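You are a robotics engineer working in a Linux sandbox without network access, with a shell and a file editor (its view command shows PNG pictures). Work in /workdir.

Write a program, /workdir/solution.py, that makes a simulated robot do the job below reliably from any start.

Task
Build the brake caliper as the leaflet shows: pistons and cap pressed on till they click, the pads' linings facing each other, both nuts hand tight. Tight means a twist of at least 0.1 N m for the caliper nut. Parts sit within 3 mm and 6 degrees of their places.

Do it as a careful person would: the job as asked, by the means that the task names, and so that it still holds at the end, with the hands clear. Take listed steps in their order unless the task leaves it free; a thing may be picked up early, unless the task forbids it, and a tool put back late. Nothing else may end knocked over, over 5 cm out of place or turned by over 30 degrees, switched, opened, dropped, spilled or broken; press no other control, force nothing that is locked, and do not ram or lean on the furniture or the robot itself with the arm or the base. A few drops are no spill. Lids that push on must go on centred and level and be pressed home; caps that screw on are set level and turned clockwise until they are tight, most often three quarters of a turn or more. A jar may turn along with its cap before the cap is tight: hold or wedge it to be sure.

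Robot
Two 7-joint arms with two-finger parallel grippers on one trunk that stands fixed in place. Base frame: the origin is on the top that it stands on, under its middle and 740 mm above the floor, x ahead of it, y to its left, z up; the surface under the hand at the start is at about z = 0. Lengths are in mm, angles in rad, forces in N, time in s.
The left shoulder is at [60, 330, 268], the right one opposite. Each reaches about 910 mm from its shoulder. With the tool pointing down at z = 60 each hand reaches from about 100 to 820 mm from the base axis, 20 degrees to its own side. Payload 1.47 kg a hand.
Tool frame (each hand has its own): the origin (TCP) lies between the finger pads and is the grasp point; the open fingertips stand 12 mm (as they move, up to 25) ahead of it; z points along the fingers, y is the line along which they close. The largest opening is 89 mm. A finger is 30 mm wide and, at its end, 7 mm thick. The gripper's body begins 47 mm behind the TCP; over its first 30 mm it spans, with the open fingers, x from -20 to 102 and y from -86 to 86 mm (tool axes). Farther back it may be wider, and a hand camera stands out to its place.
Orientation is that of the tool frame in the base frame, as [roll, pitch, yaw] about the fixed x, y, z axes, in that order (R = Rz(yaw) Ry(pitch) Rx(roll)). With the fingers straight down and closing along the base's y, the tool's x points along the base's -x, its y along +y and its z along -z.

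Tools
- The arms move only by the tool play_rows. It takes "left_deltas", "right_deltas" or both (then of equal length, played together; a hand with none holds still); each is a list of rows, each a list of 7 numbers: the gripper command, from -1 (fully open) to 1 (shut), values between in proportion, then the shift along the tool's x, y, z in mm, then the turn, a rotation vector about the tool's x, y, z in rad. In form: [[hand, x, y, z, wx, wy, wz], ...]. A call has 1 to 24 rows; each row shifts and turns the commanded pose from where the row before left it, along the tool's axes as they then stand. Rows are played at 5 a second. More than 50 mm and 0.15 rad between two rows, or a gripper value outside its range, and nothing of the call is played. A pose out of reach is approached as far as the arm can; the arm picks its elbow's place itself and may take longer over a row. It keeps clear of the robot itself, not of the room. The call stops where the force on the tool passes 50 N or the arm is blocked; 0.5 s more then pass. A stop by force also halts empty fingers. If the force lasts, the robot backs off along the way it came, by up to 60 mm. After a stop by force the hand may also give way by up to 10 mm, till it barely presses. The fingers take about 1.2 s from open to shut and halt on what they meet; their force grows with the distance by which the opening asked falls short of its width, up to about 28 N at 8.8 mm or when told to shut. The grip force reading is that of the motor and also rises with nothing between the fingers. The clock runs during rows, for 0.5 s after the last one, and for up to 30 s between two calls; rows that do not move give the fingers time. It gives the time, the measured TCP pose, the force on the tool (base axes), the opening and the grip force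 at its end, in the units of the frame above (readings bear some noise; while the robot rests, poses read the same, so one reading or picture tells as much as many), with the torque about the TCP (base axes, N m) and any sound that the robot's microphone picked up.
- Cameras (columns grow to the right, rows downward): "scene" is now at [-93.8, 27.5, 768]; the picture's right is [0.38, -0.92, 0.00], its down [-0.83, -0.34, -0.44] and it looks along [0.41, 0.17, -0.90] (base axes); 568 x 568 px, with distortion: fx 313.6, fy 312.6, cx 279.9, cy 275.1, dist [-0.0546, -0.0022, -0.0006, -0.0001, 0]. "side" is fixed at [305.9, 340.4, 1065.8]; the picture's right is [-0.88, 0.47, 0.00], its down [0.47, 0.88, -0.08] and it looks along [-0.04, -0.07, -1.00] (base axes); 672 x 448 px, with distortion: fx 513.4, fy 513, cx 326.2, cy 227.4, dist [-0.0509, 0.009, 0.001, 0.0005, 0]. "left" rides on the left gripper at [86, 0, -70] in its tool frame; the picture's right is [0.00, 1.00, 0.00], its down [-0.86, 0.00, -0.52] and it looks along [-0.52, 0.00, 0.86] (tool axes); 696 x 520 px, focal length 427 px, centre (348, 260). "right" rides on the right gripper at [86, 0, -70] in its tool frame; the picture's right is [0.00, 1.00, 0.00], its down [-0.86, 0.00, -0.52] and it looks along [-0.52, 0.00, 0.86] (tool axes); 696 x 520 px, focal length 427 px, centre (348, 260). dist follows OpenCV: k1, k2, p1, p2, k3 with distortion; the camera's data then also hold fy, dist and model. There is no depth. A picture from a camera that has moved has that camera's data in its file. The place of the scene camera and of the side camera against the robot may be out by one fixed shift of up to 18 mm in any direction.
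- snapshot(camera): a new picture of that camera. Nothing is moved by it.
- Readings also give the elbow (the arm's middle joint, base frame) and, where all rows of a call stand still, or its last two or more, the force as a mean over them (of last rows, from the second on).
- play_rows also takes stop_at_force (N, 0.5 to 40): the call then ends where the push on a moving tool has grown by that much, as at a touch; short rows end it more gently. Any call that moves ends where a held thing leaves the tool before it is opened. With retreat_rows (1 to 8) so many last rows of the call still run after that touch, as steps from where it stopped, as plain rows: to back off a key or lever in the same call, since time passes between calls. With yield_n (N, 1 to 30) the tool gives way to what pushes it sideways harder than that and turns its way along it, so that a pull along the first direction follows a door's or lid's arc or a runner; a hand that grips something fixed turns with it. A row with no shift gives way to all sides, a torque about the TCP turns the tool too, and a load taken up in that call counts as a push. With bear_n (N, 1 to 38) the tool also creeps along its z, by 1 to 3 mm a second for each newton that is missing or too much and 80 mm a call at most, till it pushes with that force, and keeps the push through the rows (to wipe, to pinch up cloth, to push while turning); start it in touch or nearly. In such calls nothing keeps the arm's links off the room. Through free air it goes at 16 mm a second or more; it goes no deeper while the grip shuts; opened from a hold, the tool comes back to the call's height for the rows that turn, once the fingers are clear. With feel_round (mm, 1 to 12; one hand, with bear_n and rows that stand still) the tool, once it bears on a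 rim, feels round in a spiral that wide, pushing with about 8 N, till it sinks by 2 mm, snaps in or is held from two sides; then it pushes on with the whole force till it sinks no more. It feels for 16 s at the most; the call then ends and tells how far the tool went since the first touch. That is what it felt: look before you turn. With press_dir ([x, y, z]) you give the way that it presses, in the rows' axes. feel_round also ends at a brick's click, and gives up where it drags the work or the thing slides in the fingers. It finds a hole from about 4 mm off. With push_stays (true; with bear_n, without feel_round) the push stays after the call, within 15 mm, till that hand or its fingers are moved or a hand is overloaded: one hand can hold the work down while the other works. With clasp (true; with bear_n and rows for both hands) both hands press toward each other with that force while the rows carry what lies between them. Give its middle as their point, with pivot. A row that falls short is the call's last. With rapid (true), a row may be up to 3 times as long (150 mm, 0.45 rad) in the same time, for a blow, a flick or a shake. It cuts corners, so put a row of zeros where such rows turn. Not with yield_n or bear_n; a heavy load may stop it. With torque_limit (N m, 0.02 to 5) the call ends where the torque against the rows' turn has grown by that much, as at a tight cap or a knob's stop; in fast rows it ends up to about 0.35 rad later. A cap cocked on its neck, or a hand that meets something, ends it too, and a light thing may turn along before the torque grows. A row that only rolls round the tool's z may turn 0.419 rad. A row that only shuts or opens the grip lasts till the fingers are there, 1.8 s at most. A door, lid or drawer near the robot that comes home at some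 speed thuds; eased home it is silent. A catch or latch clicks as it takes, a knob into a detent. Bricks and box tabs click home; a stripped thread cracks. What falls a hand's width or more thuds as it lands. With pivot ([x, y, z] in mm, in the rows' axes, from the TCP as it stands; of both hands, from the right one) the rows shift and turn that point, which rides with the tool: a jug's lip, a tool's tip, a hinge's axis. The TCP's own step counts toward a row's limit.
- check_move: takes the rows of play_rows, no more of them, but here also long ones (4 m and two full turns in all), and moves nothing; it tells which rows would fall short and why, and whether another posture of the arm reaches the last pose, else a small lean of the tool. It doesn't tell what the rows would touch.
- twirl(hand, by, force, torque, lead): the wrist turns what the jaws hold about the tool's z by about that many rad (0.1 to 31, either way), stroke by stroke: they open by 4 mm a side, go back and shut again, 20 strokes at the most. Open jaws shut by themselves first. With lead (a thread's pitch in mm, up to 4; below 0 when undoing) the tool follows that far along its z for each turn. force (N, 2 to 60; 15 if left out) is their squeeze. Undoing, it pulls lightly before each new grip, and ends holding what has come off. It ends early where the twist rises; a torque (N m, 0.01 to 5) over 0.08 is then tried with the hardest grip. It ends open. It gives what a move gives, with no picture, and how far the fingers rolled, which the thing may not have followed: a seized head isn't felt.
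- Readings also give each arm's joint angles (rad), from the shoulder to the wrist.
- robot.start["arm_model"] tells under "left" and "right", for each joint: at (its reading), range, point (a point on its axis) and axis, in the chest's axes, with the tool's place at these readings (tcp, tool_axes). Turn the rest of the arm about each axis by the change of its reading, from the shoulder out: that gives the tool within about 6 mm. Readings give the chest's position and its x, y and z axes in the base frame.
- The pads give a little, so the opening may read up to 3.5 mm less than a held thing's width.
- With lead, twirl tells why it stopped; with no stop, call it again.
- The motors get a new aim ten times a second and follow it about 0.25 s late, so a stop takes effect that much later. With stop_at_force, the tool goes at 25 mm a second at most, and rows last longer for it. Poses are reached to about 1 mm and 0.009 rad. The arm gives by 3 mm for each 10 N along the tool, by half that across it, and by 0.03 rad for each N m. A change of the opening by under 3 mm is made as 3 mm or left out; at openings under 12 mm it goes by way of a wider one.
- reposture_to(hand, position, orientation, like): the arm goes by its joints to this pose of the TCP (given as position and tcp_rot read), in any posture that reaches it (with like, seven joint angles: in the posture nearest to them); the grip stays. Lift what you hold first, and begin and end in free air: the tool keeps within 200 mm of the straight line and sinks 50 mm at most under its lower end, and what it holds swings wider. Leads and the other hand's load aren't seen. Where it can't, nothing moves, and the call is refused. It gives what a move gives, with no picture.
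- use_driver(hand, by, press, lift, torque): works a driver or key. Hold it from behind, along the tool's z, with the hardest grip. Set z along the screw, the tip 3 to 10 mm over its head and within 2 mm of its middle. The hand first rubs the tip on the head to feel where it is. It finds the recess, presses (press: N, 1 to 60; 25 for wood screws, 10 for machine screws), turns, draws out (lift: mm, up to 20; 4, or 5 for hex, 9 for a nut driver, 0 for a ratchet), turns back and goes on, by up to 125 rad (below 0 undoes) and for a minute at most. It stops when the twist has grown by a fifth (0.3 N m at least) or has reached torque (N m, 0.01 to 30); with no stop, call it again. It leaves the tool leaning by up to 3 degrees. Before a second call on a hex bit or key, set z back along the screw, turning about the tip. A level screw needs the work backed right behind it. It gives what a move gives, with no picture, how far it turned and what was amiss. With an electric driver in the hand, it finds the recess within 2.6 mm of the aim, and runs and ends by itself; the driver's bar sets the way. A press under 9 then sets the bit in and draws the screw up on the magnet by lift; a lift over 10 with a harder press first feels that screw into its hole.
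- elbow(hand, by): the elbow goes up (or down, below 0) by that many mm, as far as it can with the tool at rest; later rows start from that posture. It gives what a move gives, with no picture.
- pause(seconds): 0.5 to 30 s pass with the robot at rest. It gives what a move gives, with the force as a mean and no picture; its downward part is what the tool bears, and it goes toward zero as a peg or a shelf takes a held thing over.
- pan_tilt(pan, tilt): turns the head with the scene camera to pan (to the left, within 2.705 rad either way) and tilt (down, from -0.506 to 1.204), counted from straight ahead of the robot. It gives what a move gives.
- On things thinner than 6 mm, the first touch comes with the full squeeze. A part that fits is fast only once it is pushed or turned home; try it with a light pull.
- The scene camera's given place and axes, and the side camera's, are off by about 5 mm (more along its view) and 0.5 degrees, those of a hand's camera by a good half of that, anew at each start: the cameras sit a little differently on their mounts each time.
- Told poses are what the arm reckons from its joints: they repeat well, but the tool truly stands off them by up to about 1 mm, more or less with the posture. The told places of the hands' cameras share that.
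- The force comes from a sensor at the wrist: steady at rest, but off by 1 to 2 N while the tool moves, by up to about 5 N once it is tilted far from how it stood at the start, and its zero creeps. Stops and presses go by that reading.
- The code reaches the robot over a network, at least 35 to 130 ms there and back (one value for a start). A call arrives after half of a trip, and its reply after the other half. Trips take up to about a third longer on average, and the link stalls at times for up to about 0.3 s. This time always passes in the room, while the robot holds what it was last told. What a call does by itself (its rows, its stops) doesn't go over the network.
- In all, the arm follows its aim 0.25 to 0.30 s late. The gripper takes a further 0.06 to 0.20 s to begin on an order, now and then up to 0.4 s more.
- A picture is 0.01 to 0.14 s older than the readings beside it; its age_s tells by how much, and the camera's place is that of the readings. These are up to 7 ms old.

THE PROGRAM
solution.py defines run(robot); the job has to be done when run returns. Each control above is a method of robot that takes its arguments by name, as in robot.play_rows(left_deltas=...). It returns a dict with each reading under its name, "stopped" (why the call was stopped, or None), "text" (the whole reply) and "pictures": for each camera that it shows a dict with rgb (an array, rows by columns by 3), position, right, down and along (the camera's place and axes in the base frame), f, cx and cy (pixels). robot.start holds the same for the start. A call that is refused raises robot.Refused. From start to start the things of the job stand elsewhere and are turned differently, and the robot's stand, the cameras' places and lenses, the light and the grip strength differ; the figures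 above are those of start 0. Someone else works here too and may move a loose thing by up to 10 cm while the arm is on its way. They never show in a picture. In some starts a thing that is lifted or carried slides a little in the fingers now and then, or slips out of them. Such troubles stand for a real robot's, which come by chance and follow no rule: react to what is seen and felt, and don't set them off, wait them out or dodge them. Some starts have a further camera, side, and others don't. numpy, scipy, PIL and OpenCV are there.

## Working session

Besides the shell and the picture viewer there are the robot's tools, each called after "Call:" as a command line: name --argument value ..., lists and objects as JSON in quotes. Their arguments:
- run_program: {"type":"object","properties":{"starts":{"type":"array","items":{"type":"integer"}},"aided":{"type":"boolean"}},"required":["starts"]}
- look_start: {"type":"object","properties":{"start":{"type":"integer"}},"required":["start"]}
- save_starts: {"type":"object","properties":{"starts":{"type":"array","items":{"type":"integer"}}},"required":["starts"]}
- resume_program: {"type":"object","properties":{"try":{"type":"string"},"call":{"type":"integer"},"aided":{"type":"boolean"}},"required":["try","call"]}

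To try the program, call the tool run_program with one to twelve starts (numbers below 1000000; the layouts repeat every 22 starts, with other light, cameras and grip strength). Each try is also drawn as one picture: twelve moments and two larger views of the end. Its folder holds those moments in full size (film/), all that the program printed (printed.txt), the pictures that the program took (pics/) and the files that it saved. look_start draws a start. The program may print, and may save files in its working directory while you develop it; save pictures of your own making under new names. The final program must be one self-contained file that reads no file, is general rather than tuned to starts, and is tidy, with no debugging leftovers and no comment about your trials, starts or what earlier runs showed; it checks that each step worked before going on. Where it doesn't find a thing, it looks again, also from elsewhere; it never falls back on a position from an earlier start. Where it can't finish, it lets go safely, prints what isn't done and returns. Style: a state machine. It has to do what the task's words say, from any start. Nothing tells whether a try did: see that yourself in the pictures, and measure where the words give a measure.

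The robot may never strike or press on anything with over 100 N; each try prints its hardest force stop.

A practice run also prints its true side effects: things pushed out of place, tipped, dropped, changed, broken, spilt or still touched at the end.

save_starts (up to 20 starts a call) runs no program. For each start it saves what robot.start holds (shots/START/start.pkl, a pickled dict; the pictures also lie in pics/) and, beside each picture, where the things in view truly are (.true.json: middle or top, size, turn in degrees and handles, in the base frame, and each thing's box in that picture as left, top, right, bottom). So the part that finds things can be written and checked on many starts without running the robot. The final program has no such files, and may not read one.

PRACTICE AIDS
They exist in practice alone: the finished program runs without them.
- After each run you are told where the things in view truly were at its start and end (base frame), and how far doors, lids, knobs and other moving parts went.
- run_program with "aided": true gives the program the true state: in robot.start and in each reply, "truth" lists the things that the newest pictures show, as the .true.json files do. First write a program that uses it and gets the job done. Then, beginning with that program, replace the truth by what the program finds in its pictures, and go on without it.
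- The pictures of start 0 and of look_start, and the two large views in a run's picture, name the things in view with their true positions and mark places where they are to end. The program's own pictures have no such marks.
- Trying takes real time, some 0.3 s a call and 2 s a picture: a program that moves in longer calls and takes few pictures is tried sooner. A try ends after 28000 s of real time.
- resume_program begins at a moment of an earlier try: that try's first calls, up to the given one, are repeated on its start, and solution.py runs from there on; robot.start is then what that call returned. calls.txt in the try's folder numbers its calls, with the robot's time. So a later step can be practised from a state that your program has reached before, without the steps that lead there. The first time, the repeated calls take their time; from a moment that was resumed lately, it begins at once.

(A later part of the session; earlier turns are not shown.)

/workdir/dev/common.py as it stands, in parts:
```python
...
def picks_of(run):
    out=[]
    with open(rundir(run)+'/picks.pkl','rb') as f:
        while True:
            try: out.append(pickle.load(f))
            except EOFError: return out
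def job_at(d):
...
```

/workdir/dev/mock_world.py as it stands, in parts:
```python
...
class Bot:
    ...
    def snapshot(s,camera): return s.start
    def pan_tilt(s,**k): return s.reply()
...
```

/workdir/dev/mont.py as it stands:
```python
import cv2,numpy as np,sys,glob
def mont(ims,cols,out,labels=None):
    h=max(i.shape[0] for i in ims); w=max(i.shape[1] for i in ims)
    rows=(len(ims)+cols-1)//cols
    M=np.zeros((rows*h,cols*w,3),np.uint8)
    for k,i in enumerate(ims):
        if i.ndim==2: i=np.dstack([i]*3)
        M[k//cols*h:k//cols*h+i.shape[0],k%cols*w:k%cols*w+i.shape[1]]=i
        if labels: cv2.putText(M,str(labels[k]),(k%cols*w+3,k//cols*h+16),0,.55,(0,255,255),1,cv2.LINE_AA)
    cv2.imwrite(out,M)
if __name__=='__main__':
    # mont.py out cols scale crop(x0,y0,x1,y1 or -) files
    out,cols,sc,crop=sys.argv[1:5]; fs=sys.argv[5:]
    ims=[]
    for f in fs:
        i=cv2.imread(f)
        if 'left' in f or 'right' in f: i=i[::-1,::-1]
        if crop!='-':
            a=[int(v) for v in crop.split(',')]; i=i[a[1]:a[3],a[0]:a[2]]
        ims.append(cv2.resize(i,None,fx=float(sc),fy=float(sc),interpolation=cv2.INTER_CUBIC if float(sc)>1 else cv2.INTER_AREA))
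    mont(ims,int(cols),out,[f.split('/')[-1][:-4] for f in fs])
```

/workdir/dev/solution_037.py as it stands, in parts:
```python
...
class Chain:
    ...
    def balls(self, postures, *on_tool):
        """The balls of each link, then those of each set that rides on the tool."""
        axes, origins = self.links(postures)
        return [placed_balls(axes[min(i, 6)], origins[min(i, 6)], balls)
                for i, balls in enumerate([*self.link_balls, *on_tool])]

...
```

```bash
cd /workdir; cat dev/src/k_job.py
```

```text
# --------------------------------------------------------------------------- the job

@dataclass(eq=False)
class Step:
    """A part's seat in the body's frame; it engages `entry` mm above it, and is let go `let_go` mm above it."""

    kind: Kind
    seat: np.ndarray
    entry: float
    let_go: float
    most_lean: float
    handled: Thing = None
    part: Thing = None
    lift: float = 0.0
    layovers: int = 0
    fast: bool = False
    done: bool = False


def leaflet_steps():
    return [*(Step(PISTON, shift(*bore, 38), 18, 11, 30) for bore in BORES),
            *(Step(PIN, shift(*hole, 38), 18, 0, 50) for hole in PIN_HOLES),
            Step(LOWER_PAD, shift(0, 2, 60), 23, 0, 20),
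            Step(UPPER_PAD, shift(0, 2, 69), 9, 0, 20),
            Step(HALF, shift(z=TOWER_TOP), STUD_TOP - TOWER_TOP, 0, 20),
            *(Step(NUT, shift(*stud, TOWER_TOP + 22), 14, 8, 30) for stud in STUDS),
            Step(CAP, shift(z=TOWER_TOP + 28.5), 7.5, 3, 30)]


MOST_SETBACKS, MOST_LAYOVERS = 7, 6
THREAD_PITCH, HAND_TIGHT, MOST_ROLL, STROKES = 1.25, 0.2, 55, (2.4, 1.2, 0.5, 0)
PRESS_FORCES = (12, 22, 30, 38, 38, 38)


class Job:
    """The state machine: each state is a method that returns the next one."""

    def __init__(self, robot):
        self.rig = Rig(robot)
        self.room = self.rig.room
        self.mishaps = (Setback, robot.Refused)
        self.steps = leaflet_steps()
        self.scenery, self.duds = [], []
        self.body = self.part = self.plan = None
        self.setbacks = 0

    def run(self):
        state = self.scan_room
        while state:
            try:
                state = state()
            except self.mishaps as mishap:
                state = self.retry(mishap, self.recover)

    def retry(self, reason, state=None):
        print("Setback:", reason)
        self.setbacks += 1
        return (state or self.choose) if self.setbacks <= MOST_SETBACKS + 2 else self.finish

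    @property
    def step(self):
        return next((step for step in self.steps if not step.done), None)

    @property
    def fitted(self):
        return [step.part for step in self.steps if step.part]

    def wanted(self, kind):
        return sum(step.kind is kind and not step.part for step in self.steps)

    def loose(self, *kinds):
        return [thing for thing in self.room.all(*kinds) if thing not in self.fitted]

    @property
    def known(self):
        """The things in the room without the loose parts that are in doubt."""
        return [thing for thing in self.room.things if thing.score > SURE or thing not in self.loose(*GRIPS)]

    def drop_doubles(self, part):
        """Forgets the sightings that only show the part over again."""
        for thing in self.loose(*GRIPS):
            if thing is not part and (thing.kind is part.kind or thing not in self.known) and part.distance(thing.centre) < 3:
                self.room.things.remove(thing)

    def all_but(self, part):
        return [thing for thing in self.room.things if thing is not part]

    # ---- looking

    def views_of(self, target, distance, variant=0):
        arm, postures = viewpoint_pair(self.rig.arms, target, distance, self.setbacks + variant)
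        return [arm.look_from(posture) for posture in postures]

    def overviews(self):
        """Views of the whole table; after a setback they are taken from other places."""
        views = []
        for y in (-305, -80, 400, 160):
            arm = self.rig.arms[y < 0]
            for share in (1, 0.5, 0):
                ahead, aside, swivel = share * np.sin(np.array([1.1, 2.0, -2.0]) * self.setbacks) * (70, 50, 0.25)
                eye = shift(215 + abs(ahead), y + aside, 335) @ turn(Z * swivel) @ turn(Y * (0.36 + abs(ahead) / 335))
                posture, _ = arm.posture_for([eye @ DOWN @ shift(*-NOMINAL_MOUNT[:3, 3])])
                if posture is not None:
                    views.append(arm.look_from(posture))
                    break
        return views

    def merit(self, thing):
        """A thing's score, less for each time that nothing could be taken from its place."""
        return thing.score - 0.15 * sum(dud.kind is thing.kind and norm(dud.centre - thing.centre) < 8 for dud in self.duds)

    def urgency(self, part):
        """A part that lies on the body is taken first, then upright ones."""
        return self.merit(part) + (part.score > SURE) * (0.2 * part.pose[2, 2] + 0.2 + 0.4 * (part.centre[2] > DECK - 10))

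    def take_stock(self, views, kind, count, remembered=()):
        """Adds the likeliest things of a kind to the room, remembered ones if none is seen for sure."""
        chosen = [replace(thing, score=min(thing.score, SURE)) for thing in remembered]

        def consider(found):
            chosen[:] = distinct(sorted([*chosen, *found], key=self.merit, reverse=True))[:count]

        if kind is PIN:
            consider(pin for board in self.room.all(PAD_BOARD) for pin in pins_in_sockets(views, board))
        for ways in (kind.upright, kind.fallen):
            if ways and count and (kind is NUT or sum(self.merit(thing) > SURE for thing in chosen) < count):
                for view in views:
                    consider(recognised(view, kind, ways, self.room, self.known, places=count + 1 + 2 * self.setbacks))
        self.room.things += chosen
        return chosen

    def rummage(self, part):
        """Looks round the place where a part was last held: for any way that it can lie, and on top of other things too."""
        kind, known, views = part.kind, self.known, self.views_of(part.centre * [1, 1, 0], 300)
        tops = [(thing, thing.centre[2] + 4) for thing in known if thing.kind in (BODY, HALF) or thing in self.loose(*FLAT_PARTS)]
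        perches = [(around(thing), top) for thing, top in [*tops, (self.body, TOWER_TOP + 2)] if norm((thing.centre - part.centre)[:2]) < 170]
        tilts = [list(ways) for _, ways in itertools.groupby(kind.upright + kind.fallen + kind.tumbled, lambda way: round(way[2, 2], 2))]
        found = [pinned_down(views, kind, [(view, thing.pose)], known)
                 for view, ways, (area, level) in itertools.product(views, tilts, [(around(part, 150), 1), *perches])
                 for thing in recognised(view, kind, ways, self.room, known, area, 3, level)[:2] if thing.score > 0.3]
        found = [thing for thing in found if all(other.distance(thing.centre) > 1 for other in known)]
        self.room.things += sorted(found, key=self.merit)[-1:]

    def move_body(self, pose):
        self.body.pose = pose
        for step in self.steps:
            if step.part:
                step.part.pose = pose @ step.seat

    def refit_body(self, views, turns=(0,)):
        share = max(likeness(view, BODY_SHAPE, self.body.pose, self.fitted)[1] for view in views)
        if share < 0.25:
            return
        found = []
        for angle in turns:
            poses = [self.body.pose @ turn(Z * (angle + more)) for more in (0, 0.02, -0.02)]
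            pose = search(views[0], BODY_SHAPE, poses, 6, self.fitted)[0][1]
            pose = fit(views, BODY_SHAPE, pose, [5, 5, 0.5, 0.003, 0.003, 0.05], others=self.fitted)
            found.append(rated(views, BODY, pose, self.fitted))
        best = max(found, key=lambda thing: thing.score)
        if best.score < DOUBTFUL * np.sqrt(share):
            self.body.score = 0.0
            raise Setback("the body is not where it was")
        self.body.score = SURE
        self.move_body(best.pose)

    # ---- handling

    def release(self, arm, gap):
        arm.load = None
        arm.open_to(gap)
        arm.rise(HOVER)

    def put(self, place):
        arm, part = self.plan.arm, self.part
        arm.reach(descent(place @ inverse(self.plan.grasp)))
        arm.look()
        arm.glide(shift(z=22) @ place @ inverse(arm.grasp))
        arm.lower_load(place[2, 3], 1, arm.feel_round if part.kind is PIN else None)
        part.pose = place
        self.release(arm, self.plan.opening - 2)

    def poise(self, height, gap, strokes=(0,)):
        """Brings an upright hand over the seat; gives the arm and the pose with its fingertips so high above it."""
        def spot():
            return apply(self.body.pose @ self.step.seat, height * Z)

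        planned = spot()
        arm, way = upright_way(self.rig.arms, planned, gap + 1, strokes)
        arm.open_to(gap)
        arm.reach(way)
        self.refit_body([arm.look()])
        return arm, shift(*spot() - planned) @ way[1]

    # ---- states

    def scan_room(self):
        for arm in sorted(self.rig.arms, key=lambda arm: -arm.effort(arm.posture, arm.parked) * self.setbacks):
            arm.park()
        self.rig.call("pan_tilt", pan=0.15, tilt=1.1)
        picture = self.rig.robot.snapshot(camera="scene")["pictures"]["scene"]
        view = View(picture, frame(np.transpose([picture[key] for key in ("right", "down", "along")]), picture["position"]))
        rough = leaflet_in([view], shift(510, 150) @ LEAFLET.upright[0], (150, 400, 0.42), 12)
        self.scenery = [Thing(LEAFLET, leaflet_in([view], rough, (21, 27, 0.09), 3)), *cloth_in(view)]
        return self.survey

    def survey(self):
        views = self.overviews()
        before, self.room.things = copy(self.room), list(self.scenery)
        for leaflet in self.room.all(LEAFLET):
            leaflet.pose = leaflet_in(views, leaflet.pose, (30, 27, 0.03), 3)
        bodies = self.take_stock(views, CLOSED_BODY if any(part.kind is HALF for part in self.fitted) else BODY, 1, before.all(BODY))
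        if not bodies or bodies[0].score < DOUBTFUL:
            self.room.things = before.things
            raise Setback("the body is not to be seen")
        self.body = self.body or bodies[0]
        twins = [bodies[0].pose @ turn(Z * angle) for angle in (0, PI)]
        self.move_body(max(twins, key=lambda pose: pose[:3, 0] @ self.body.pose[:3, 0]))
        self.room.things[-1:] = [self.body, *self.fitted]
        for board in self.take_stock(views, PAD_BOARD, 1, before.all(PAD_BOARD)):
            if board.score > SURE:
                self.room.back, self.room.right = board.centre[0] + 405, min(board.centre[1] - 905, -480)
        self.take_stock(views, PARTS_BOARD, 1, before.all(PARTS_BOARD))
        for kind in (*FLAT_PARTS, PISTON, PIN, CAP, NUT):
            for part in self.take_stock(views, kind, self.wanted(kind)):
                if part.score > SURE:
                    self.drop_doubles(part)
        return self.inspect_body

    def inspect_body(self):
        step, views = self.step, self.views_of(self.body.centre, 220)
        self.refit_body(views, (0,) if self.fitted else (0, PI))
        if self.setbacks and step.part is None:
            seat = self.body.pose @ step.seat
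            if seen_in_seat(views, step.kind, seat, self.room.things).score > SURE:
                step.part = self.part = Thing(step.kind, seat)
                self.room.things.append(step.part)
                return self.check
            if step.handled and sum(self.merit(thing) > SURE + 0.07 for thing in self.loose(step.kind)) < self.wanted(step.kind):
                self.rummage(step.handled)
        return self.choose

    def choose(self):
        step = self.step
        if step is None:
            return self.finish
        if step.part is None:
            return self.inspect
        return self.check if step.fast else {PISTON: self.press, CAP: self.press, NUT: self.screw}.get(step.kind, self.check)

    def inspect(self):
        kind = self.step.kind
        if not self.loose(kind):
            raise Setback(f"no {kind.name} is to be seen")
        self.part = part = max(self.loose(kind), key=self.urgency)
        self.duds.append(copy(part))
        self.drop_doubles(part)
        views, others = self.views_of(part.centre, 160 + part.shape.radius / 2), self.all_but(part)
        found = seen_closely(views, part, self.room, others, self.step.handled is not None or self.setbacks > 1)
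        weakest = min(rated([view], kind, found.pose, others).score for view in views)
        if min(found.score, weakest + 0.1) < SURE - 0.015 * self.setbacks:
            raise Setback(f"the {kind.name} is not where it was")
        part.pose, part.score = found.pose, found.score
        self.drop_doubles(part)
        if part.pose[2, 2] > 0.997 and kind not in (PIN, HALF):
            level = nudged(part.pose, np.r_[0, 0, 0, rotvec(aligning(part.pose[:3, 2], Z))])
            part.pose = fit(views, part.shape, level, [2, 2, 2, 1e-4, 1e-4, 0.1], FINE, others)
            afloat = part.pose[2, 3] - self.room.floor(kind, part.centre)
            if abs(afloat) < 6:
                part.pose = shift(z=np.clip(afloat, -1.2, 1.2) - afloat) @ part.pose
        return self.pick

    def pick(self):
        rig, part, others = self.rig, self.part, self.all_but(self.part)
        self.plan = plan = direct_plan(rig, part, self.step, self.body) or handover_plan(rig, part) or layover_plan(rig, part)
        arm, grip = plan.arm, plan.grip
        arm.open_to(plan.opening)
        arm.reach(descent(part.pose @ inverse(plan.grasp)))
        view = arm.look()
        pose = search(view, part.shape, [part.pose], 3, others)[0][1]
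        pose = fit([view], part.shape, pose, [2, 2, 0.05, 1e-4, 1e-4, 0.02], FINE, others)
        if rated([view], part.kind, pose, others).score < DOUBTFUL:
            raise Setback(f"the {part.kind.name} is not where it was")
        part.pose = pose
        tool = pose @ inverse(plan.grasp)
        arm.glide(shift(z=25) @ tool)
        deepest = shift(z=-1.5 * (abs(pose[2, 2]) < 0.6)) @ tool
        touched = arm.move(shift(z=4) @ tool, 2.5, stop_at_force=5) or arm.move(deepest, 1, stop_at_force=4)
        if arm.pose[2, 3] > tool[2, 3] + (1.5 if touched else 3):
            raise Setback(f"the fingers do not get down to the {part.kind.name}")
        arm.open_to(grip.squeezed_to)
        if abs(arm.gap - grip.width) > 5:
            raise Setback(f"the fingers missed the {part.kind.name}")
        self.duds.pop()
        self.step.handled = part
        arm.load, arm.grasp = part, plan.grasp.copy()
        arm.grasp[[0, 2], 3] = (inverse(arm.pose) @ pose)[[0, 2], 3]
        arm.rise(HOVER)
        return self.insert if plan.layover is None else self.hand_over if plan.relay else self.set_down

    def hand_over(self):
        plan, relay, part = self.plan, self.plan.relay, self.part
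        giver, taker = plan.arm, relay.arm
        taker.open_to(relay.opening)
        giver.reach(thrust(plan.layover @ inverse(plan.grasp))[::-1])
        taker.travel(relay.posture)
        giver.look()
        standoff, tool = thrust(giver.pose @ giver.grasp @ inverse(relay.grasp))
        taker.glide(standoff)
        if not taker.move(tool, 5, stop_at_force=5):
            taker.open_to(0)
        if abs(taker.gap - relay.grip.width) > 5:
            taker.open_to(relay.opening)
            taker.glide(standoff)
            raise Setback(f"the other hand missed the {part.kind.name}")
        self.plan, part.pose = relay, relay.layover
        giver.load, taker.load, taker.grasp = None, part, relay.grasp.copy()
        giver.open_to(plan.opening)
        giver.glide(thrust(giver.aim)[0])
        return self.set_down

    def set_down(self):
        self.put(self.plan.layover)
        self.step.layovers += 1
        return self.inspect if self.step.layovers <= MOST_LAYOVERS else self.finish

    def insert(self):
        arm, step, part = self.plan.arm, self.step, self.part
        _, seat, way = approach(arm, self.plan.grasp, part, step, self.body)
        if seat is None:
            raise Setback(f"the {part.kind.name} cannot be brought to its seat")
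        arm.reach(way)
        # A piston would sink on till the fingertips strike the body, so it is not pushed; it drops the last bit.
        beyond, seek = (0, arm.tap_round) if part.kind is PISTON else (2.5, arm.feel_round)
        for _ in range(3):
            for lift in (12, 4):
                self.refit_body([arm.look()])
                arm.glide(shift(z=step.entry + lift) @ self.body.pose @ seat @ inverse(arm.grasp))
            left = arm.lower_load((self.body.pose @ seat)[2, 3] + step.let_go, beyond, seek)
            if left < SEATED and (arm.pose @ arm.grasp)[2, 2] > 0.99:
                step.part, step.lift, part.pose = part, step.let_go, self.body.pose @ step.seat
                self.release(arm, self.plan.grip.width + 8)
                return self.choose
            arm.rise(step.entry + 20 - step.let_go - left)
        raise Setback(f"the {part.kind.name} does not go into its seat")

    def press(self):
        step = self.step
        arm, home = self.poise(step.kind.shape.corners[:, 2].max(), 0)
        arm.glide(shift(z=step.entry + 4) @ home)
        free_force = arm.read("force")
        if not arm.move(shift(z=-4) @ home, 1.5, stop_at_force=4) or arm.pose[2, 3] > home[2, 3] + 7:
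            arm.rise(HOVER)
            return self.check
        for force in PRESS_FORCES:
            step.fast = "heard" in self.rig.reading or "heard" in arm.play(arm.still(6), bear_n=force)
            if step.fast:
                break
            give = (arm.read("force") - free_force) * [GIVE, GIVE, 0] @ arm.pose[:3, :3]
            arm.play([[arm.command, *give, 0, 0, 0]], bear_n=force)
        arm.aim = arm.pose
        arm.rise(HOVER)
        return self.check

    def screw(self):
        step, grip = self.step, GRIPS[NUT]
        arm, home = self.poise(grip.point[2] - grip.inset, grip.width + 12, STROKES)
        arm.glide(shift(z=25) @ home)
        if not arm.move(shift(z=min(step.lift, step.let_go)) @ home, 3, stop_at_force=4):
            rolled, stop = 0, None
            while rolled < MOST_ROLL and not stop:
                reply = arm.call("twirl", hand=arm.name, by=12, force=20, torque=HAND_TIGHT, lead=THREAD_PITCH)
                rolled, stop = rolled + max(reply.get("fingers rolled", 0), 3), reply["stopped"]
            step.fast = "rose to the torque" in (stop or "")
        arm.aim = arm.pose
        self.release(arm, grip.width + 12)
        return self.check

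    def check(self):
        step, part = self.step, self.step.part
        for variant in range(3):
            views = self.views_of(part.centre, 170, variant)
            self.refit_body(views)
            found = seen_in_seat(views, step.kind, part.pose, self.all_but(part))
            if found.score > DOUBTFUL:
                break
        else:
            step.part, step.fast = None, False
            raise Setback(f"the {part.kind.name} is not in its seat")
        *aside, step.lift = found.centre - part.centre
        tilt = angle_between(found.pose[:3, 2], Z)
        if norm(np.array(aside)) > 3.5 or tilt > 0.14 or step.lift > step.let_go + 3:
            step.part, step.fast, part.pose, part.score = None, False, found.pose, 1.0
            return self.retry(f"the {part.kind.name} sits wrongly")
        if part.kind in (PISTON, NUT, CAP) and (step.lift > 2.5 or not step.fast):
            step.fast = False
            return self.retry(f"the {part.kind.name} is not fast")
        step.done, self.setbacks = True, 0
        for arm in self.rig.arms:
            arm.refused.clear()
        return self.choose

    def recover(self):
        for arm in self.rig.arms:
            arm.withdraw()
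            if arm.load:
                spots = free_spots(self.room, arm.load)[self.plan.returns - 1:] if self.plan.returns else []
                self.plan.returns += 1
                elsewhere = place_for(self.plan, arm.load, arm.load.pose, spots)
                self.put(arm.load.pose if elsewhere is None else elsewhere)
        return self.scan_room if self.setbacks <= MOST_SETBACKS else self.finish

    def finish(self):
        for action, arm in itertools.product((Arm.unload, Arm.withdraw, Arm.park), self.rig.arms):
            try:
                action(arm)
            except self.mishaps as mishap:
                print("Setback:", mishap)
        undone = [step.kind.name for step in self.steps if not step.done]
        print("Not done: " + ", ".join(undone) if undone else "The caliper is built.")


def run(robot):
    Job(robot).run()
```

```bash
cd /workdir; cat dev/dbg.py dev/tr.sh dev/lg.sh dev/sl.sh dev/build.sh; ls runs/037_start408; W=330 dev/tr.sh 037 408 1160 1215
```

```text
# ---- development hooks
import pickle, time
_LOG = open('log.txt', 'w'); _RIG = []; _SHOTS = []
def log(*a):
    with np.printoptions(precision=2, suppress=True, linewidth=220):
        print(f"{_RIG[-1].reading['time_s']:.0f}" if _RIG else '', *[round(float(v), 2) if isinstance(v, (float, np.floating)) else v for v in a], file=_LOG, flush=True)
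def P(pose): return np.r_[pose[:3, 3], np.degrees(rotvec(pose))]
def DP(a, b): return difference(a, b) * [1, 1, 1, 57.3, 57.3, 57.3]
_init = Rig.__init__
def _rig_init(self, robot):
    _init(self, robot); _RIG.append(self)
Rig.__init__ = _rig_init
_CALLS = open('trace.txt', 'w'); _call = Rig.call
def _rig_call(self, control, **k):
    r = _call(self, control, **k)
    h = k.get('hand') or ('left' if 'left_deltas' in k else 'right')
    o = {a: b for a, b in k.items() if 'deltas' not in a and a not in ('like', 'orientation', 'hand', 'position')}
    print(r['time_s'], control, h, o, r[h + '_position'], 'F', r[h + '_force'], 'M', r[h + '_moment'], 'gap', r[h + '_finger_gap'], r[h + '_grip_force'], (r['stopped'] or '').split(';')[0].replace('the force on the tool changed by as much as was asked', 'TOUCH'), r[h + '_joint angles'] if 'block' in (r['stopped'] or '') else '',
          {a: b for a, b in r.items() if not a.startswith(('left', 'right', 'chest', 'head', 'stop')) and a not in ('text', 'pictures', 'truth', 'time_s', 'stopped')} or '', file=_CALLS, flush=True)
    return r
Rig.call = _rig_call
_look = Arm.look
def _arm_look(self):
    v = _look(self); v.number = len(_SHOTS); _SHOTS.append(1)
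    with open(f'views{v.number // 50:02d}.pkl', 'ab') as f:
        pickle.dump(dict(png=cv2.imencode('.png', v.rgb)[1], f=v.focal[0], cx=v.middle[0] + .5, cy=v.middle[1] + .5, pose=v.pose, tool=self.pose, gap=self.gap, arm=self.name, t=self.rig.reading['time_s'],
                         things=[(getattr(getattr(t, 'kind', None), 'name', '?'), t.pose, t is self.load) for t in self.room.things], grasp=self.grasp), f)
    print(f'v{v.number}', end=' ', file=_LOG)
    return v
Arm.look = _arm_look
import traceback
_TN = {'piston': 'brake piston', 'pin': 'pad pin', 'pad with its lining up': 'brake pad', 'pad with its lining down': 'brake pad', 'outer half': 'outer caliper half', 'nut': 'caliper nut', 'cap': 'bleed nipple cap'}
def truth(job):
    T = job.rig.reading.get('truth') or []
    b = [t for t in T if t['name'] == 'caliper body']
    if not b or not job.part: return
    B = shift(*b[0]['centre'][:2]) @ turn(Z * np.radians(b[0]['yaw']))
    log('   TRUE body', b[0]['centre'][:2], b[0]['yaw'], *[(apply(inverse(B), t['centre']).round(1).tolist(), t['tilt']) for t in T if t['name'] == _TN[job.part.kind.name] and norm(apply(inverse(B), t['centre'])[:2]) < 75])
def _wrap(cls, name, after, before=lambda *a: None):
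    f = getattr(cls, name) if cls else globals()[name]
    def g(*a, **k):
        pre = before(*a); t = time.process_time()
        try: r = f(*a, **k)
        except Exception as e:
            before is globals().get('_dump') or log('!!', name, repr(e)); raise
        after(r, pre, time.process_time() - t, *a); return r
    g.__name__ = name
    if cls: setattr(cls, name, g)
    else: globals()[name] = g
def _state(r, p, t, j, n):
    x = ()
    if n == 'inspect': x = (j.part.centre, 'tilt', np.degrees(np.arccos(min(1, j.part.pose[2, 2]))), 'score', j.part.score)
    if n == 'pick': x = (j.plan.arm.name, P(j.plan.grasp)[:3], 'lean', np.degrees(lean_of(j.plan.arm.pose)), 'gap', j.plan.arm.gap, j.plan.arm.read('grip_force'), 'q6', j.plan.arm.posture[5], '' if j.plan.layover is None else ('LAYOVER', j.plan.layover[:3, 3], np.degrees(np.arccos(min(1, j.plan.layover[2, 2]))).round()))
    if n == 'survey': x = [f"{t.kind.name[-6:]}{t.centre.round().astype(int).tolist()}{t.score:.2f}" for t in j.room.things]
    if n in ('press', 'screw'): x = (j.step.fast,)
    if n == 'insert': x = ('q6', j.plan.arm.posture[5])
    log('==', n, p, f'cpu{t:.0f}', *x)
    if n == 'check': truth(j)
if 'Job' in globals():
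    for _n in ('survey', 'inspect', 'pick', 'hand_over', 'set_down', 'insert', 'press', 'screw', 'check', 'recover', 'finish'):
        _wrap(Job, _n, lambda r, p, t, j, n=_n: _state(r, p, t, j, n), lambda j: j.step.kind.name[-9:] if j.step else '')
    _wrap(Job, 'refit_body', lambda r, p, t, j, v, *a: log('   body', DP(j.body.pose, p), 'z', j.body.pose[2, 3], rated(v, BODY, j.body.pose, j.fitted).score, rated(v, BODY, j.body.pose @ turn(PI * Z), j.fitted).score if a else ''), lambda j, *a: j.body.pose.copy())
    _wrap(Job, 'release', lambda *a: None, lambda j, arm, play: arm.load and log('   release', DP(arm.pose @ arm.grasp, j.part.pose), 'F', arm.read('force')))
    _wrap(None, 'grasp_seen', lambda r, p, t, v, s, g, o: log('   grasp', DP(r, g), likeness(v, s, r, o)[0], 'SLID' if norm(DP(r, g) * [1, 1, 1, .3, .3, .3]) > 2 else ''))
    _wrap(None, 'pinned_down', lambda r, p, t, v, k, poses, *a: log('   pinned', k.name[-9:], r.centre - apply(poses[0][1], k.shape.centre), 'tilt', np.degrees(angle_between(r.pose[:3, 2], poses[0][1][:3, 2])), r.score))
    _wrap(Arm, 'level_route_to', lambda r, p, t, *a: r or log('   NOT LEVEL', t))
    _wrap(Job, 'rummage', lambda r, p, t, j, *a: log('   rummage cpu', t, j.room.things[-1].centre, j.room.things[-1].pose[2, 2], j.room.things[-1].score))
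    _pd = pinned_down
    def pinned_down(views, kind, poses, others=()): return _pd(views, kind, list(poses), others)
    def _dump(j):
        with open('picks.pkl', 'ab') as f:
            pickle.dump(dict(t=j.rig.reading['time_s'], things=[(t.kind.name, t.pose, t.score, t is j.part, t in j.fitted, [(l.outline, l.z0, l.z1) for l in t.shape.layers] if t.kind.name == 'cloth' else None) for t in j.room.things],
                             walls=(j.room.back, j.room.right), done=sum(s.done for s in j.steps), q=[a.posture for a in j.rig.arms], refused=[a.refused for a in j.rig.arms]), f)
    _wrap(Job, 'pick', lambda *a: None, _dump)
#!/bin/bash
awk -v a=$3 -v b=$4 '$1>=a && $1<=b' /workdir/runs/$1_start$2/trace.txt | tr -s ' ' | sed "s/, /,/g; s/play_rows/P/; s/reposture_to/R/; s/'stop_at_force'/saf/; s/ {} / /" | cut -c1-${W:-170}
#!/bin/bash
# lg.sh RUN START from to : log between robot times
awk -v a=$3 -v b=$4 '{for(i=1;i<=NF;i++) if($i ~ /^[0-9]+$/){t=$i;break}; if(t>=a && t<=b) print}' /workdir/runs/$1_start$2/${5:-log}.txt | tr -s ' ' | sed 's/\[ /[/g' | cut -c1-${W:-170}
#!/bin/bash
# sl.sh RUN START from to : short log
grep -v "pinned\|   body \|grasp \[\|release\|== check\|== recover\|NOT LEVEL\|TRUE\|== survey" /workdir/runs/$1_start$2/log.txt | sed -E 's/v[0-9]+ //g; s/ +/ /g; s/, /,/g; s/pad with its lining/pad/; s/array|np.float64|Setback//g; s/([0-9]\.[0-9])[0-9]( |\])/\1\2/g' | awk -v a=${3:-0} -v b=${4:-99999} '$1>=a && $1<=b' | cut -c1-${W:-150}
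#!/bin/bash
# build.sh [extra files...] : solution.py = src + extras
cd /workdir; cat dev/src/*.py "$@" > solution.py; python3 -c "import ast;ast.parse(open('solution.py').read())"; wc -l solution.py
calls.txt
film
film.png
log.txt
picks.pkl
pics
printed.txt
solution.py
trace.txt
views00.pkl
views01.pkl
1161.3 P right [189.3,-32.5,187.3] F [0.3,-0.2,-0.2] M [0.03,0.02,0.01] gap 88.3 0.0 
1162.3 pause right {'seconds': 0.5} [189.3,-32.5,187.3] F [0.6,-0.7,0.1] M [0.11,0.07,0.01] gap 88.3 0.0 
1164.5 R right [186.8,-32.4,187.3] F [0.3,-0.2,0.0] M [0.03,0.03,0.01] gap 88.3 0.0 
1165.5 pause right {'seconds': 0.5} [186.7,-32.3,187.3] F [0.3,-0.1,0.2] M [0.02,0.02,0.01] gap 88.3 0.1 
1167.9 R right [273.3,-86.1,244.9] F [0.0,-0.1,-0.4] M [0.01,-0.02,0.01] gap 88.3 0.1 
1170.2 R right [339.5,-180.6,294.3] F [0.5,-0.5,-0.2] M [0.07,0.05,0.01] gap 88.3 0.0 
1172.5 R right [364.9,-308.2,333.2] F [0.2,-0.9,-0.2] M [0.13,0.0,0.01] gap 88.3 0.0 
1174.1 R right [335.5,-447.3,360.1] F [0.6,-0.3,0.0] M [0.05,0.07,0.01] gap 88.3 0.1 
1177.6 R left [-173.8,679.6,422.1] F [1.0,1.2,-0.7] M [-0.15,0.21,0.07] gap 88.3 0.1 
1178.9 R left [-114.5,607.3,584.1] F [1.1,0.8,-1.2] M [-0.01,0.27,0.09] gap 88.3 0.0 
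1180.1 R left [-39.0,471.1,700.2] F [0.9,1.3,-1.6] M [0.04,0.3,0.19] gap 88.3 0.1 
1181.7 R left [32.7,289.8,742.6] F [0.7,0.7,-1.8] M [0.18,0.32,0.12] gap 88.3 0.1 
1185.9 R left [79.9,95.4,695.4] F [0.6,0.5,-2.4] M [0.26,0.36,0.11] gap 88.3 0.1 
1188.4 R left [88.6,-67.8,563.3] F [0.6,0.7,-2.7] M [0.31,0.39,0.15] gap 88.3 0.1 
1189.7 R left [75.8,-159.8,559.8] F [0.4,1.2,-2.0] M [0.09,0.35,0.17] gap 88.3 0.0 
1191.0 R left [146.7,-261.2,506.6] F [0.1,0.8,-1.4] M [-0.08,0.19,0.06] gap 88.3 0.0 
1192.6 R left [280.1,-129.8,502.7] F [0.5,1.2,-0.6] M [-0.16,0.1,0.02] gap 88.3 0.0 stopped (left hand): the force on the tool passed its limit at 74 N (the readings are from after the stop) {'the left wrist leant on something,up to 45 N': ''}
1193.8 R left [437.0,10.8,426.6] F [0.6,1.2,-0.4] M [-0.17,0.1,0.0] gap 88.3 0.1 
1194.8 R left [506.8,202.9,359.8] F [0.2,1.3,-0.1] M [-0.16,0.06,0.02] gap 88.3 0.1 
1195.9 R left [519.1,393.6,335.3] F [0.8,1.3,-0.2] M [-0.18,0.12,-0.03] gap 88.3 0.1 
1197.8 R left [453.5,568.6,314.0] F [0.8,1.1,-0.3] M [-0.18,0.13,-0.03] gap 88.3 0.0 
1199.1 R left [320.8,703.9,294.7] F [0.9,0.9,-0.6] M [-0.16,0.15,-0.02] gap 88.3 0.1 
1200.7 R left [147.4,772.8,277.0] F [0.9,1.1,-0.4] M [-0.18,0.15,-0.01] gap 88.3 0.1 
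1202.6 R left [-36.3,767.0,262.0] F [1.0,1.0,-0.3] M [-0.16,0.17,0.01] gap 88.3 0.0 
1204.5 R left [-199.3,689.3,245.8] F [1.0,0.9,-0.4] M [-0.13,0.19,0.01] gap 88.3 0.1 
1205.5 pan_tilt right {'pan': 0.15,'tilt': 1.1} [335.7,-446.9,359.3] F [0.4,-0.6,-0.2] M [0.09,0.03,0.01] gap 88.3 0.0 
1210.3 R right [344.3,-354.6,288.6] F [0.6,-0.8,-0.3] M [0.12,0.08,-0.01] gap 88.3 0.0 
1212.7 R right [313.6,-267.5,230.5] F [0.8,-1.9,-0.6] M [0.27,0.13,-0.12] gap 88.3 0.1 
1213.7 pause right {'seconds': 0.5} [313.6,-267.8,230.6] F [1.0,-2.0,-0.4] M [0.27,0.14,-0.12] gap 88.3 0.0 
```

```bash
cd /workdir; grep -n "119[0-3]\|118[5-9]" runs/037_start408/calls.txt | cut -c1-400 | head; cat runs/037_start408/printed.txt | cut -c1-300; ls runs/037_start408/film; cat dev/common.py; cat dev/setup_mock.py; dev/sl.sh 037 408 1100 1400
```

```text
569:569 1185.9 s reposture_to
570:570 1188.4 s reposture_to
571:571 1189.7 s reposture_to
572:572 1191.0 s reposture_to
573:573 1192.6 s reposture_to
574:574 1193.8 s reposture_to
Setback: stopped (left hand): the force on the tool passed its limit at 74 N (the readings are from after the stop); the commanded pose is now the measured one
The caliper is built.
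00_0s.png
01_31s.png
02_107s.png
03_148s.png
04_206s.png
05_290s.png
06_451s.png
07_625s.png
08_832s.png
09_971s.png
10_1206s.png
11_1397s.png
import glob,os,sys,pickle
D=os.path.dirname(os.path.abspath(__file__)); sys.path.insert(0,D)
for _f in sorted(glob.glob(D+'/src/*.py')): exec(compile(open(_f).read(),_f,'exec'))
from mont import mont
np.set_printoptions(precision=2,suppress=True,linewidth=200)
def camT(c): return frame(Rotation.from_matrix(np.array([c['right'],c['down'],c['along']]).T).as_matrix(),c['position'])
def tcpT(o,h): return frame(Rotation.from_euler('xyz',o[h+'_tcp_rot']).as_matrix(),o[h+'_position'])
_a=np.arcsin(.517)
M0=frame(np.array([[0,1,0],[-np.cos(_a),0,-np.sin(_a)],[-np.sin(_a),0,np.cos(_a)]]).T,[86,0,-70])
def overlay(view,items,size=400,pad=10,flip=True,gamma=1,oo=False,box=None):
    px=[drawn_edges(view,s,p,outline_only=oo)[1] for s,p in items]; al=np.vstack(px)
    lo,hi=(al.min(0)-pad,al.max(0)+pad) if box is None else (np.array(box[:2]),np.array(box[2:])); k=size/(hi-lo).max()
    A=np.float32([[k,0,-lo[0]*k],[0,k,-lo[1]*k]])
    im=cv2.warpAffine(np.ascontiguousarray(view.rgb[:,:,::-1]),A,tuple(np.ceil((hi-lo)*k).astype(int)),flags=cv2.INTER_CUBIC)
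    if gamma!=1: im=(255*(im/255.)**gamma).astype(np.uint8)
    for i,p in enumerate(px):
        for q in (p-lo)*k: cv2.circle(im,tuple(np.round(q*16).astype(int)),10,[(0,255,0),(255,255,0),(255,0,255)][i%3],-1,cv2.LINE_AA,4)
    return np.ascontiguousarray(im[::-1,::-1]) if flip else im
import re as _re
def _parts():
    s=open(D+'/src/g_arm.py').read(); s=s[s.index('    def spare('):]; s=s[:s.index('\n\n')]
    s=s.replace('return np.min([','return np.array([').replace('], axis=0)',']).T').replace('def spare','def parts')
    exec('if 1:\n'+s,globals()); Arm.parts=parts
_parts()
class FakeRobot:
    def __init__(s,n): s.start=pickle.load(open(f'/workdir/shots/{n}/start.pkl','rb'))
def load_views(run):
    run=rundir(run); out=[]
    for name in sorted(glob.glob(run+'/views*.pkl')):
      with open(name,'rb') as f:
        while True:
            try: out.append(pickle.load(f))
            except EOFError: break
    return out
def mkview(d):
    v=View(dict(d,rgb=cv2.imdecode(d['png'],1)),d['pose']); v.d=d
    for finger in finger_corners(d['gap']): cv2.fillConvexPoly(v.blind,cv2.convexHull(v.project(apply(d['tool'],finger)).round().astype(np.int32)),1)
    return v
def show(run,ids,cols=3,scale=.6,crop=None,gamma=1,out='/workdir/v/a.png'):
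    V=load_views(run); ims=[]
    for i in ids:
        im=cv2.imdecode(V[i]['png'],1)[::-1,::-1,::-1]
        if crop: im=im[crop[1]:crop[3],crop[0]:crop[2]]
        im=(255*(im/255.)**gamma).astype(np.uint8)
        ims.append(cv2.resize(im,None,fx=scale,fy=scale,interpolation=cv2.INTER_AREA if scale<1 else cv2.INTER_CUBIC))
    mont(ims,cols,out,list(ids))

def rundir(run):
    if isinstance(run,str): return run
    if isinstance(run,tuple): return f'/workdir/runs/{run[0]:03d}_start{run[1]}'
    return glob.glob(f'/workdir/runs/{int(run):03d}_*')[0]
KINDS={k.name:k for k in (BODY,HALF,LOWER_PAD,UPPER_PAD,PISTON,PIN,NUT,CAP,PAD_BOARD,PARTS_BOARD,LEAFLET)}
def things_of(d):
    return [Thing(KINDS[n],d['tool']@d['grasp'] if held else p) for n,p,held in d['things'] if n in KINDS]
def held_of(d):
    return next((Thing(KINDS[n],d['tool']@d['grasp']) for n,p,held in d['things'] if held),None)
def body_of(d): return next(t for t in things_of(d) if t.kind is BODY)
import json
def scene_of(run,k=1):
    f=sorted(glob.glob(rundir(run)+'/pics/*scene.png'),key=lambda s:int(os.path.basename(s).split('_')[0]))[k]
    c=json.load(open(f[:-3]+'json')); c['rgb']=cv2.imread(f)[:,:,::-1].copy()
    return View(c,frame(np.transpose([c[k] for k in ('right','down','along')]),c['position']))
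def picks_of(run):
    out=[]
    with open(rundir(run)+'/picks.pkl','rb') as f:
        while True:
            try: out.append(pickle.load(f))
            except EOFError: return out
def job_at(d):
    job=Job(type('R',(FakeRobot,),{'Refused':KeyError})(0)); job.room.things=[]; job.room.back,job.room.right=d['walls']; steps=iter(job.steps)
    for a,q in zip(job.rig.arms,d['q']): job.rig.reading[a.name+'_joint angles']=q
    for n,p,s,part,fitted,lay in d['things']:
        t=Thing(KINDS[n] if lay is None else Kind('cloth',Shape([Layer(*l) for l in lay],20),None,0,[]),p,s); job.room.things.append(t)
        if part: job.part=t
        if fitted: st=next(steps); st.part=t; st.done=True
    job.body=job.room.all(BODY)[0]; return job
import sys; sys.path.insert(0,'/workdir/dev')
import common
exec(open('/workdir/dev/mock_world.py').read(),common.__dict__)
from common import *
def setup(n):
    WORLD.clear(); load_world(n); job=Job(Bot(n)); job.room.things=[t for t in WORLD if t.kind not in (HALF,)]; job.body=job.room.all(BODY)[0]
    b=job.room.all(PAD_BOARD)[0]; job.room.back,job.room.right=b.centre[0]+405,min(b.centre[1]-905,-480)
    for a in job.rig.arms: job.rig.reading[a.name+'_joint angles']=a.parked
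    return job
def why(arm,pose,gap):
    q=arm.postures_for(pose)
    if len(q)==0: return 'no ik'
    p=arm.parts(q,arm.other.parked,gap,-100); i=p.min(1).argmax(); return f"{p[i].min():.0f}@{p[i].argmin()}"+'f'*int(q[i,5]<0)
1156 == screw nut cpu1 True
1193 !! inspect ('stopped (left hand): the force on the tool passed its limit at 74 N (the readings are from after the stop); the commanded pose is no
1289 == inspect cap cpu2 [ 212.3 -369.1 15.7] tilt 0.0 score 0.93
1343 == pick cap cpu10 left [ 8.3 -0. 28.1 ] lean 10.0 gap 11.2 5.9 q6 1.2 
1360 == insert cap cpu1 q6 1.18
1374 == press cap cpu0 True
1397 == finish cpu0
```

View /workdir/runs/037_start408/film.png

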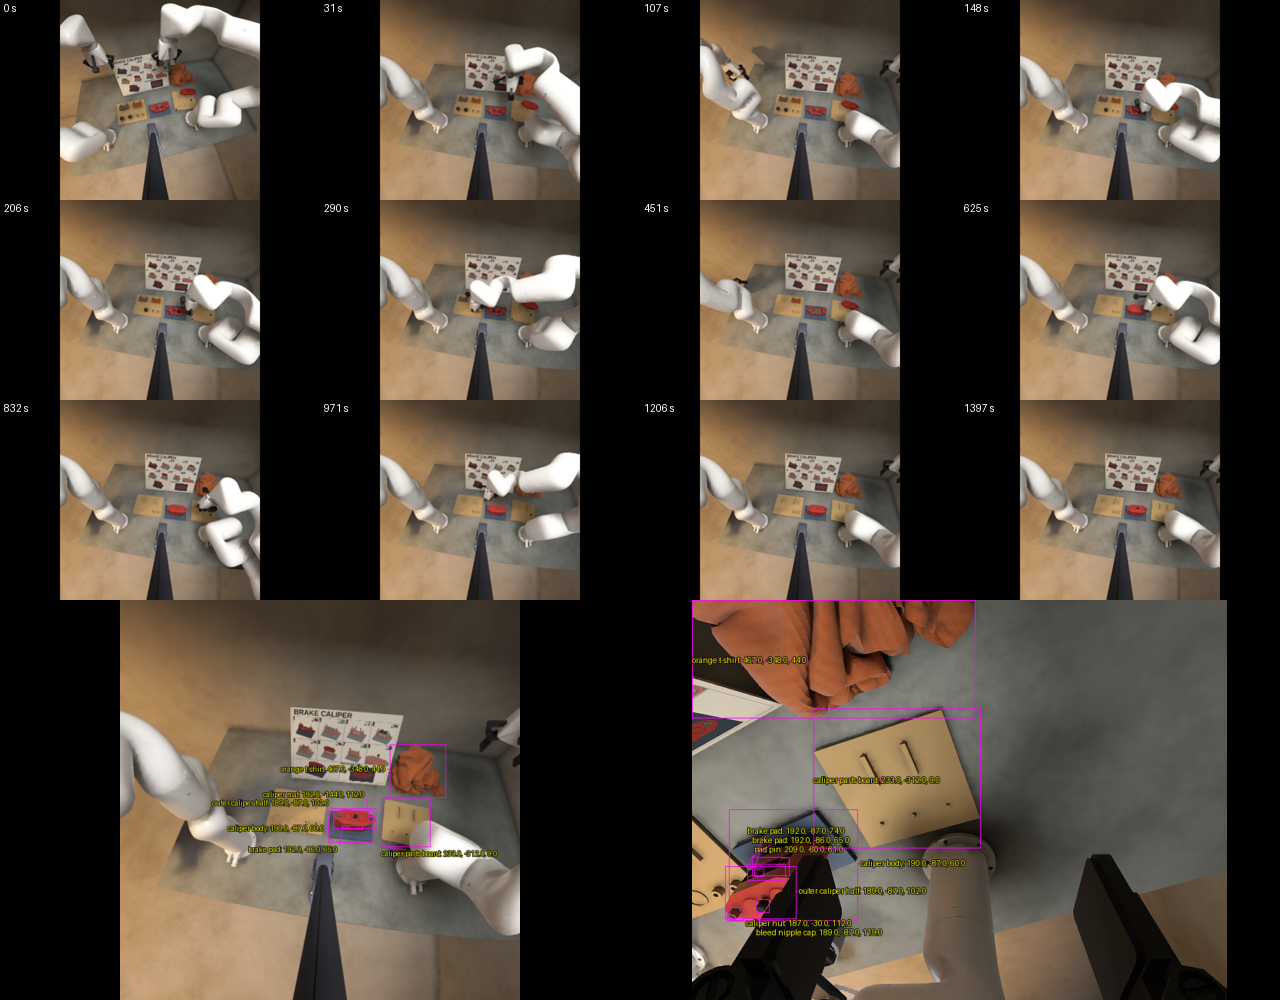

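```bash
cd /workdir; cat > solution.py <<'EOF'
def run(robot):
    r = robot.start
    for k in ('left_position','left_tcp_rot','left_joint angles','left_elbow','right_joint angles','head pan, tilt','stopped'):
        print(k, r.get(k))
    print(r['text'][:900])
    robot.pan_tilt(pan=-0.2, tilt=0.25)
    robot.snapshot(camera='scene')
EOF
```

```text
(no output)
```

Call:
resume_program --try "037_start408" --call 573

```text
start 408: the program ran to its end; ended at 1194 s after 2 calls; force stops 0; side effects: none; picture: runs/038_start408/film.png
truly, at the start (base frame, mm): caliper body middle [191.0, -88.0, 60.0], turned -89.0 degrees; pad pin middle [175.0, 90.0, 32.0], turned -90.0 degrees; brake pad middle [271.0, 190.0, 23.0], turned -90.0 degrees; pad pin middle [175.0, 50.0, 32.0], turned -90.0 degrees; brake pad middle [271.0, 80.0, 23.0], turned 90.0 degrees; outer caliper half middle [289.0, -364.0, 34.0], turned 83.0 degrees; brake piston middle [175.0, 210.0, 20.0], turned -90.0 degrees; caliper nut middle [156.0, -221.0, 15.0], turned -51.0 degrees; brake piston middle [175.0, 147.0, 20.0], turned -90.0 degrees; caliper nut middle [133.0, -254.0, 8.0], turned 0.0 degrees; bleed nipple cap middle [212.0, -369.0, 16.0], turned 87.0 degrees; brake caliper leaflet middle [486.0, -12.0, 133.0], turned -87.0 degrees; orange t-shirt middle [467.0, -348.0, 44.0], its own corners (two of the hem, then the upper outer ends) [[373.0, -356.0, 4.0], [477.0, -329.0, 2.0], [386.0, -477.0, 12.0], [398.0, -288.0, 1.0]], the middle of its top edge [577.0, -380.0, 5.0], 12% lying open; brake pad board middle [225.0, 135.0, 12.0], turned -90.0 degrees; caliper parts board middle [233.0, -312.0, 9.0], turned -95.0 degrees
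truly, at the end (base frame, mm): caliper body middle [190.0, -87.0, 60.0], turned -88.0 degrees; pad pin middle [209.0, -60.0, 61.0], turned -133.0 degrees; brake pad middle [192.0, -86.0, 65.0], turned -88.0 degrees; pad pin middle [211.0, -112.0, 61.0], turned -55.0 degrees; brake pad middle [192.0, -87.0, 74.0], turned 92.0 degrees; outer caliper half middle [189.0, -87.0, 102.0], turned 92.0 degrees; brake piston middle [184.0, -106.0, 49.0], turned -89.0 degrees; caliper nut middle [192.0, -144.0, 112.0], turned 98.0 degrees; brake piston middle [183.0, -69.0, 49.0], turned -40.0 degrees; caliper nut middle [187.0, -30.0, 112.0], turned 142.0 degrees; bleed nipple cap middle [212.0, -369.0, 16.0], turned 87.0 degrees; orange t-shirt middle [467.0, -348.0, 44.0], its own corners (two of the hem, then the upper outer ends) [[373.0, -356.0, 4.0], [477.0, -329.0, 2.0], [386.0, -477.0, 12.0], [398.0, -288.0, 1.0]], the middle of its top edge [577.0, -380.0, 5.0], 12% lying open; caliper parts board middle [233.0, -312.0, 9.0], turned -95.0 degrees; sprocket drive leaflet middle [519.0, -100.0, 893.0], turned -90.0 degrees
left_position [249.5, -185.6, 530.7]
left_tcp_rot [2.412, 0.402, -0.407]
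left_joint angles [0.136, 0.316, 1.009, 1.18, 0.513, 1.541, 0.887]
left_elbow [169.9, 269.9, 537.9]
right_joint angles [-0.391, -0.599, -0.005, 2.201, -0.007, 1.539, 0.005]
head pan, tilt [0.148, 1.098]
stopped stopped (left hand): the arm was blocked; the commanded pose is now the measured one
time_s: 1192.3
left_position: [249.5, -185.6, 530.7]
left_tcp_rot: [2.412, 0.402, -0.407]
left_force: [-0.1, 1.0, -1.5]
left_moment: [-0.15, 0.13, 0.04]
left_finger_gap: 88.3
left_grip_force: 0.1
left_joint angles: [0.136, 0.316, 1.009, 1.18, 0.513, 1.541, 0.887]
left_elbow: [169.9, 269.9, 537.9]
right_position: [335.5, -446.9, 360.1]
right_tcp_rot: [3.138, -0.002, -0.4]
right_force: [0.4, -0.8, -0.2]
right_moment: [0.11, 0.04, 0.01]
right_finger_gap: 88.3
right_grip_force: 0.2
right_joint angles: [-0.391, -0.599, -0.005, 2.201, -0.007, 1.539, 0.005]
right_elbow: [-53.0, -283.9, 539.9]
the left wrist leant on something, up to 67 N
chest position: [0.1, 0.1, 268.1]
chest axes: [[1.0, 0.0001, 0.0], [-0.0001, 1.0, 0.0], [0.0, 0.0, 1.0]]
head pan, tilt: [0.148, 1.098]
stops so far: 1
stopped (left hand): the arm was blocked; the commanded pose is now the measured one
```

```bash
cd /workdir; cp dev/solution_037.py solution.py; ls runs/038_start408/pics; cd dev; cat > t.py <<'EOF'
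from common import *
d=picks_of((37,408))[-1]; job=job_at(d); print(d['walls'])
L,R=job.rig.arms
q=np.array([0.136, 0.316, 1.009, 1.18, 0.513, 1.541, 0.887])
print(L.parts(q,R.parked,88))
for b in L.balls(q): print(b[0])
EOF
python3 t.py
```

```text
630_scene.json
630_scene.png
(np.float64(630.6557563227241), np.float64(-769.0373947898306))
[[  38.05   76.09  243.62  115.87 2353.     98.42  220.6   270.76  -48.24   28.79  236.47]]
[[ 60.   330.    17.9   47.  ]
 [ 60.   330.    61.9   47.2 ]
 [ 60.   330.   105.9   47.4 ]
 [ 60.   330.   149.9   47.6 ]
 [ 60.   330.   193.9   47.8 ]
 [ 60.   330.   237.9   48.  ]
 [ 62.03 344.86 267.9   48.  ]]
[[ 51.59 268.57 267.9   48.  ]
 [ 64.77 261.72 310.67  43.  ]
 [ 77.95 254.87 353.44  38.  ]
 [ 89.93 277.46 380.37  41.33]
 [101.9  300.04 407.3   44.67]
 [113.88 322.63 434.24  48.  ]]
[[119.42 321.87 451.34  46.  ]
 [133.75 313.37 504.19  46.  ]
 [154.88 262.49 542.44  47.  ]]
[[235.72 301.43 517.98  42.  ]
 [248.69 291.12 553.95  41.  ]
 [261.67 280.8  589.92  40.  ]
 [245.17 244.56 610.76  43.  ]
 [228.67 208.31 631.6   46.  ]
 [250.05 169.85 641.    45.  ]
 [271.42 131.38 650.41  44.  ]]
[[267.86 137.79 648.84  42.  ]
 [306.37 112.17 635.93  34.5 ]
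 [344.88  86.54 623.03  27.  ]
 [365.76  50.43 631.22  30.5 ]
 [386.64  14.31 639.41  34.  ]]
[[ 343.86    1.02  682.28   36.  ]
 [ 354.89  -21.59  686.27   38.  ]
 [ 365.91  -44.21  690.25   40.  ]
 [ 376.93  -66.82  694.24   42.  ]
 [ 356.46  -85.99  667.87   42.  ]
 [ 335.98 -105.16  641.49   42.  ]]
```

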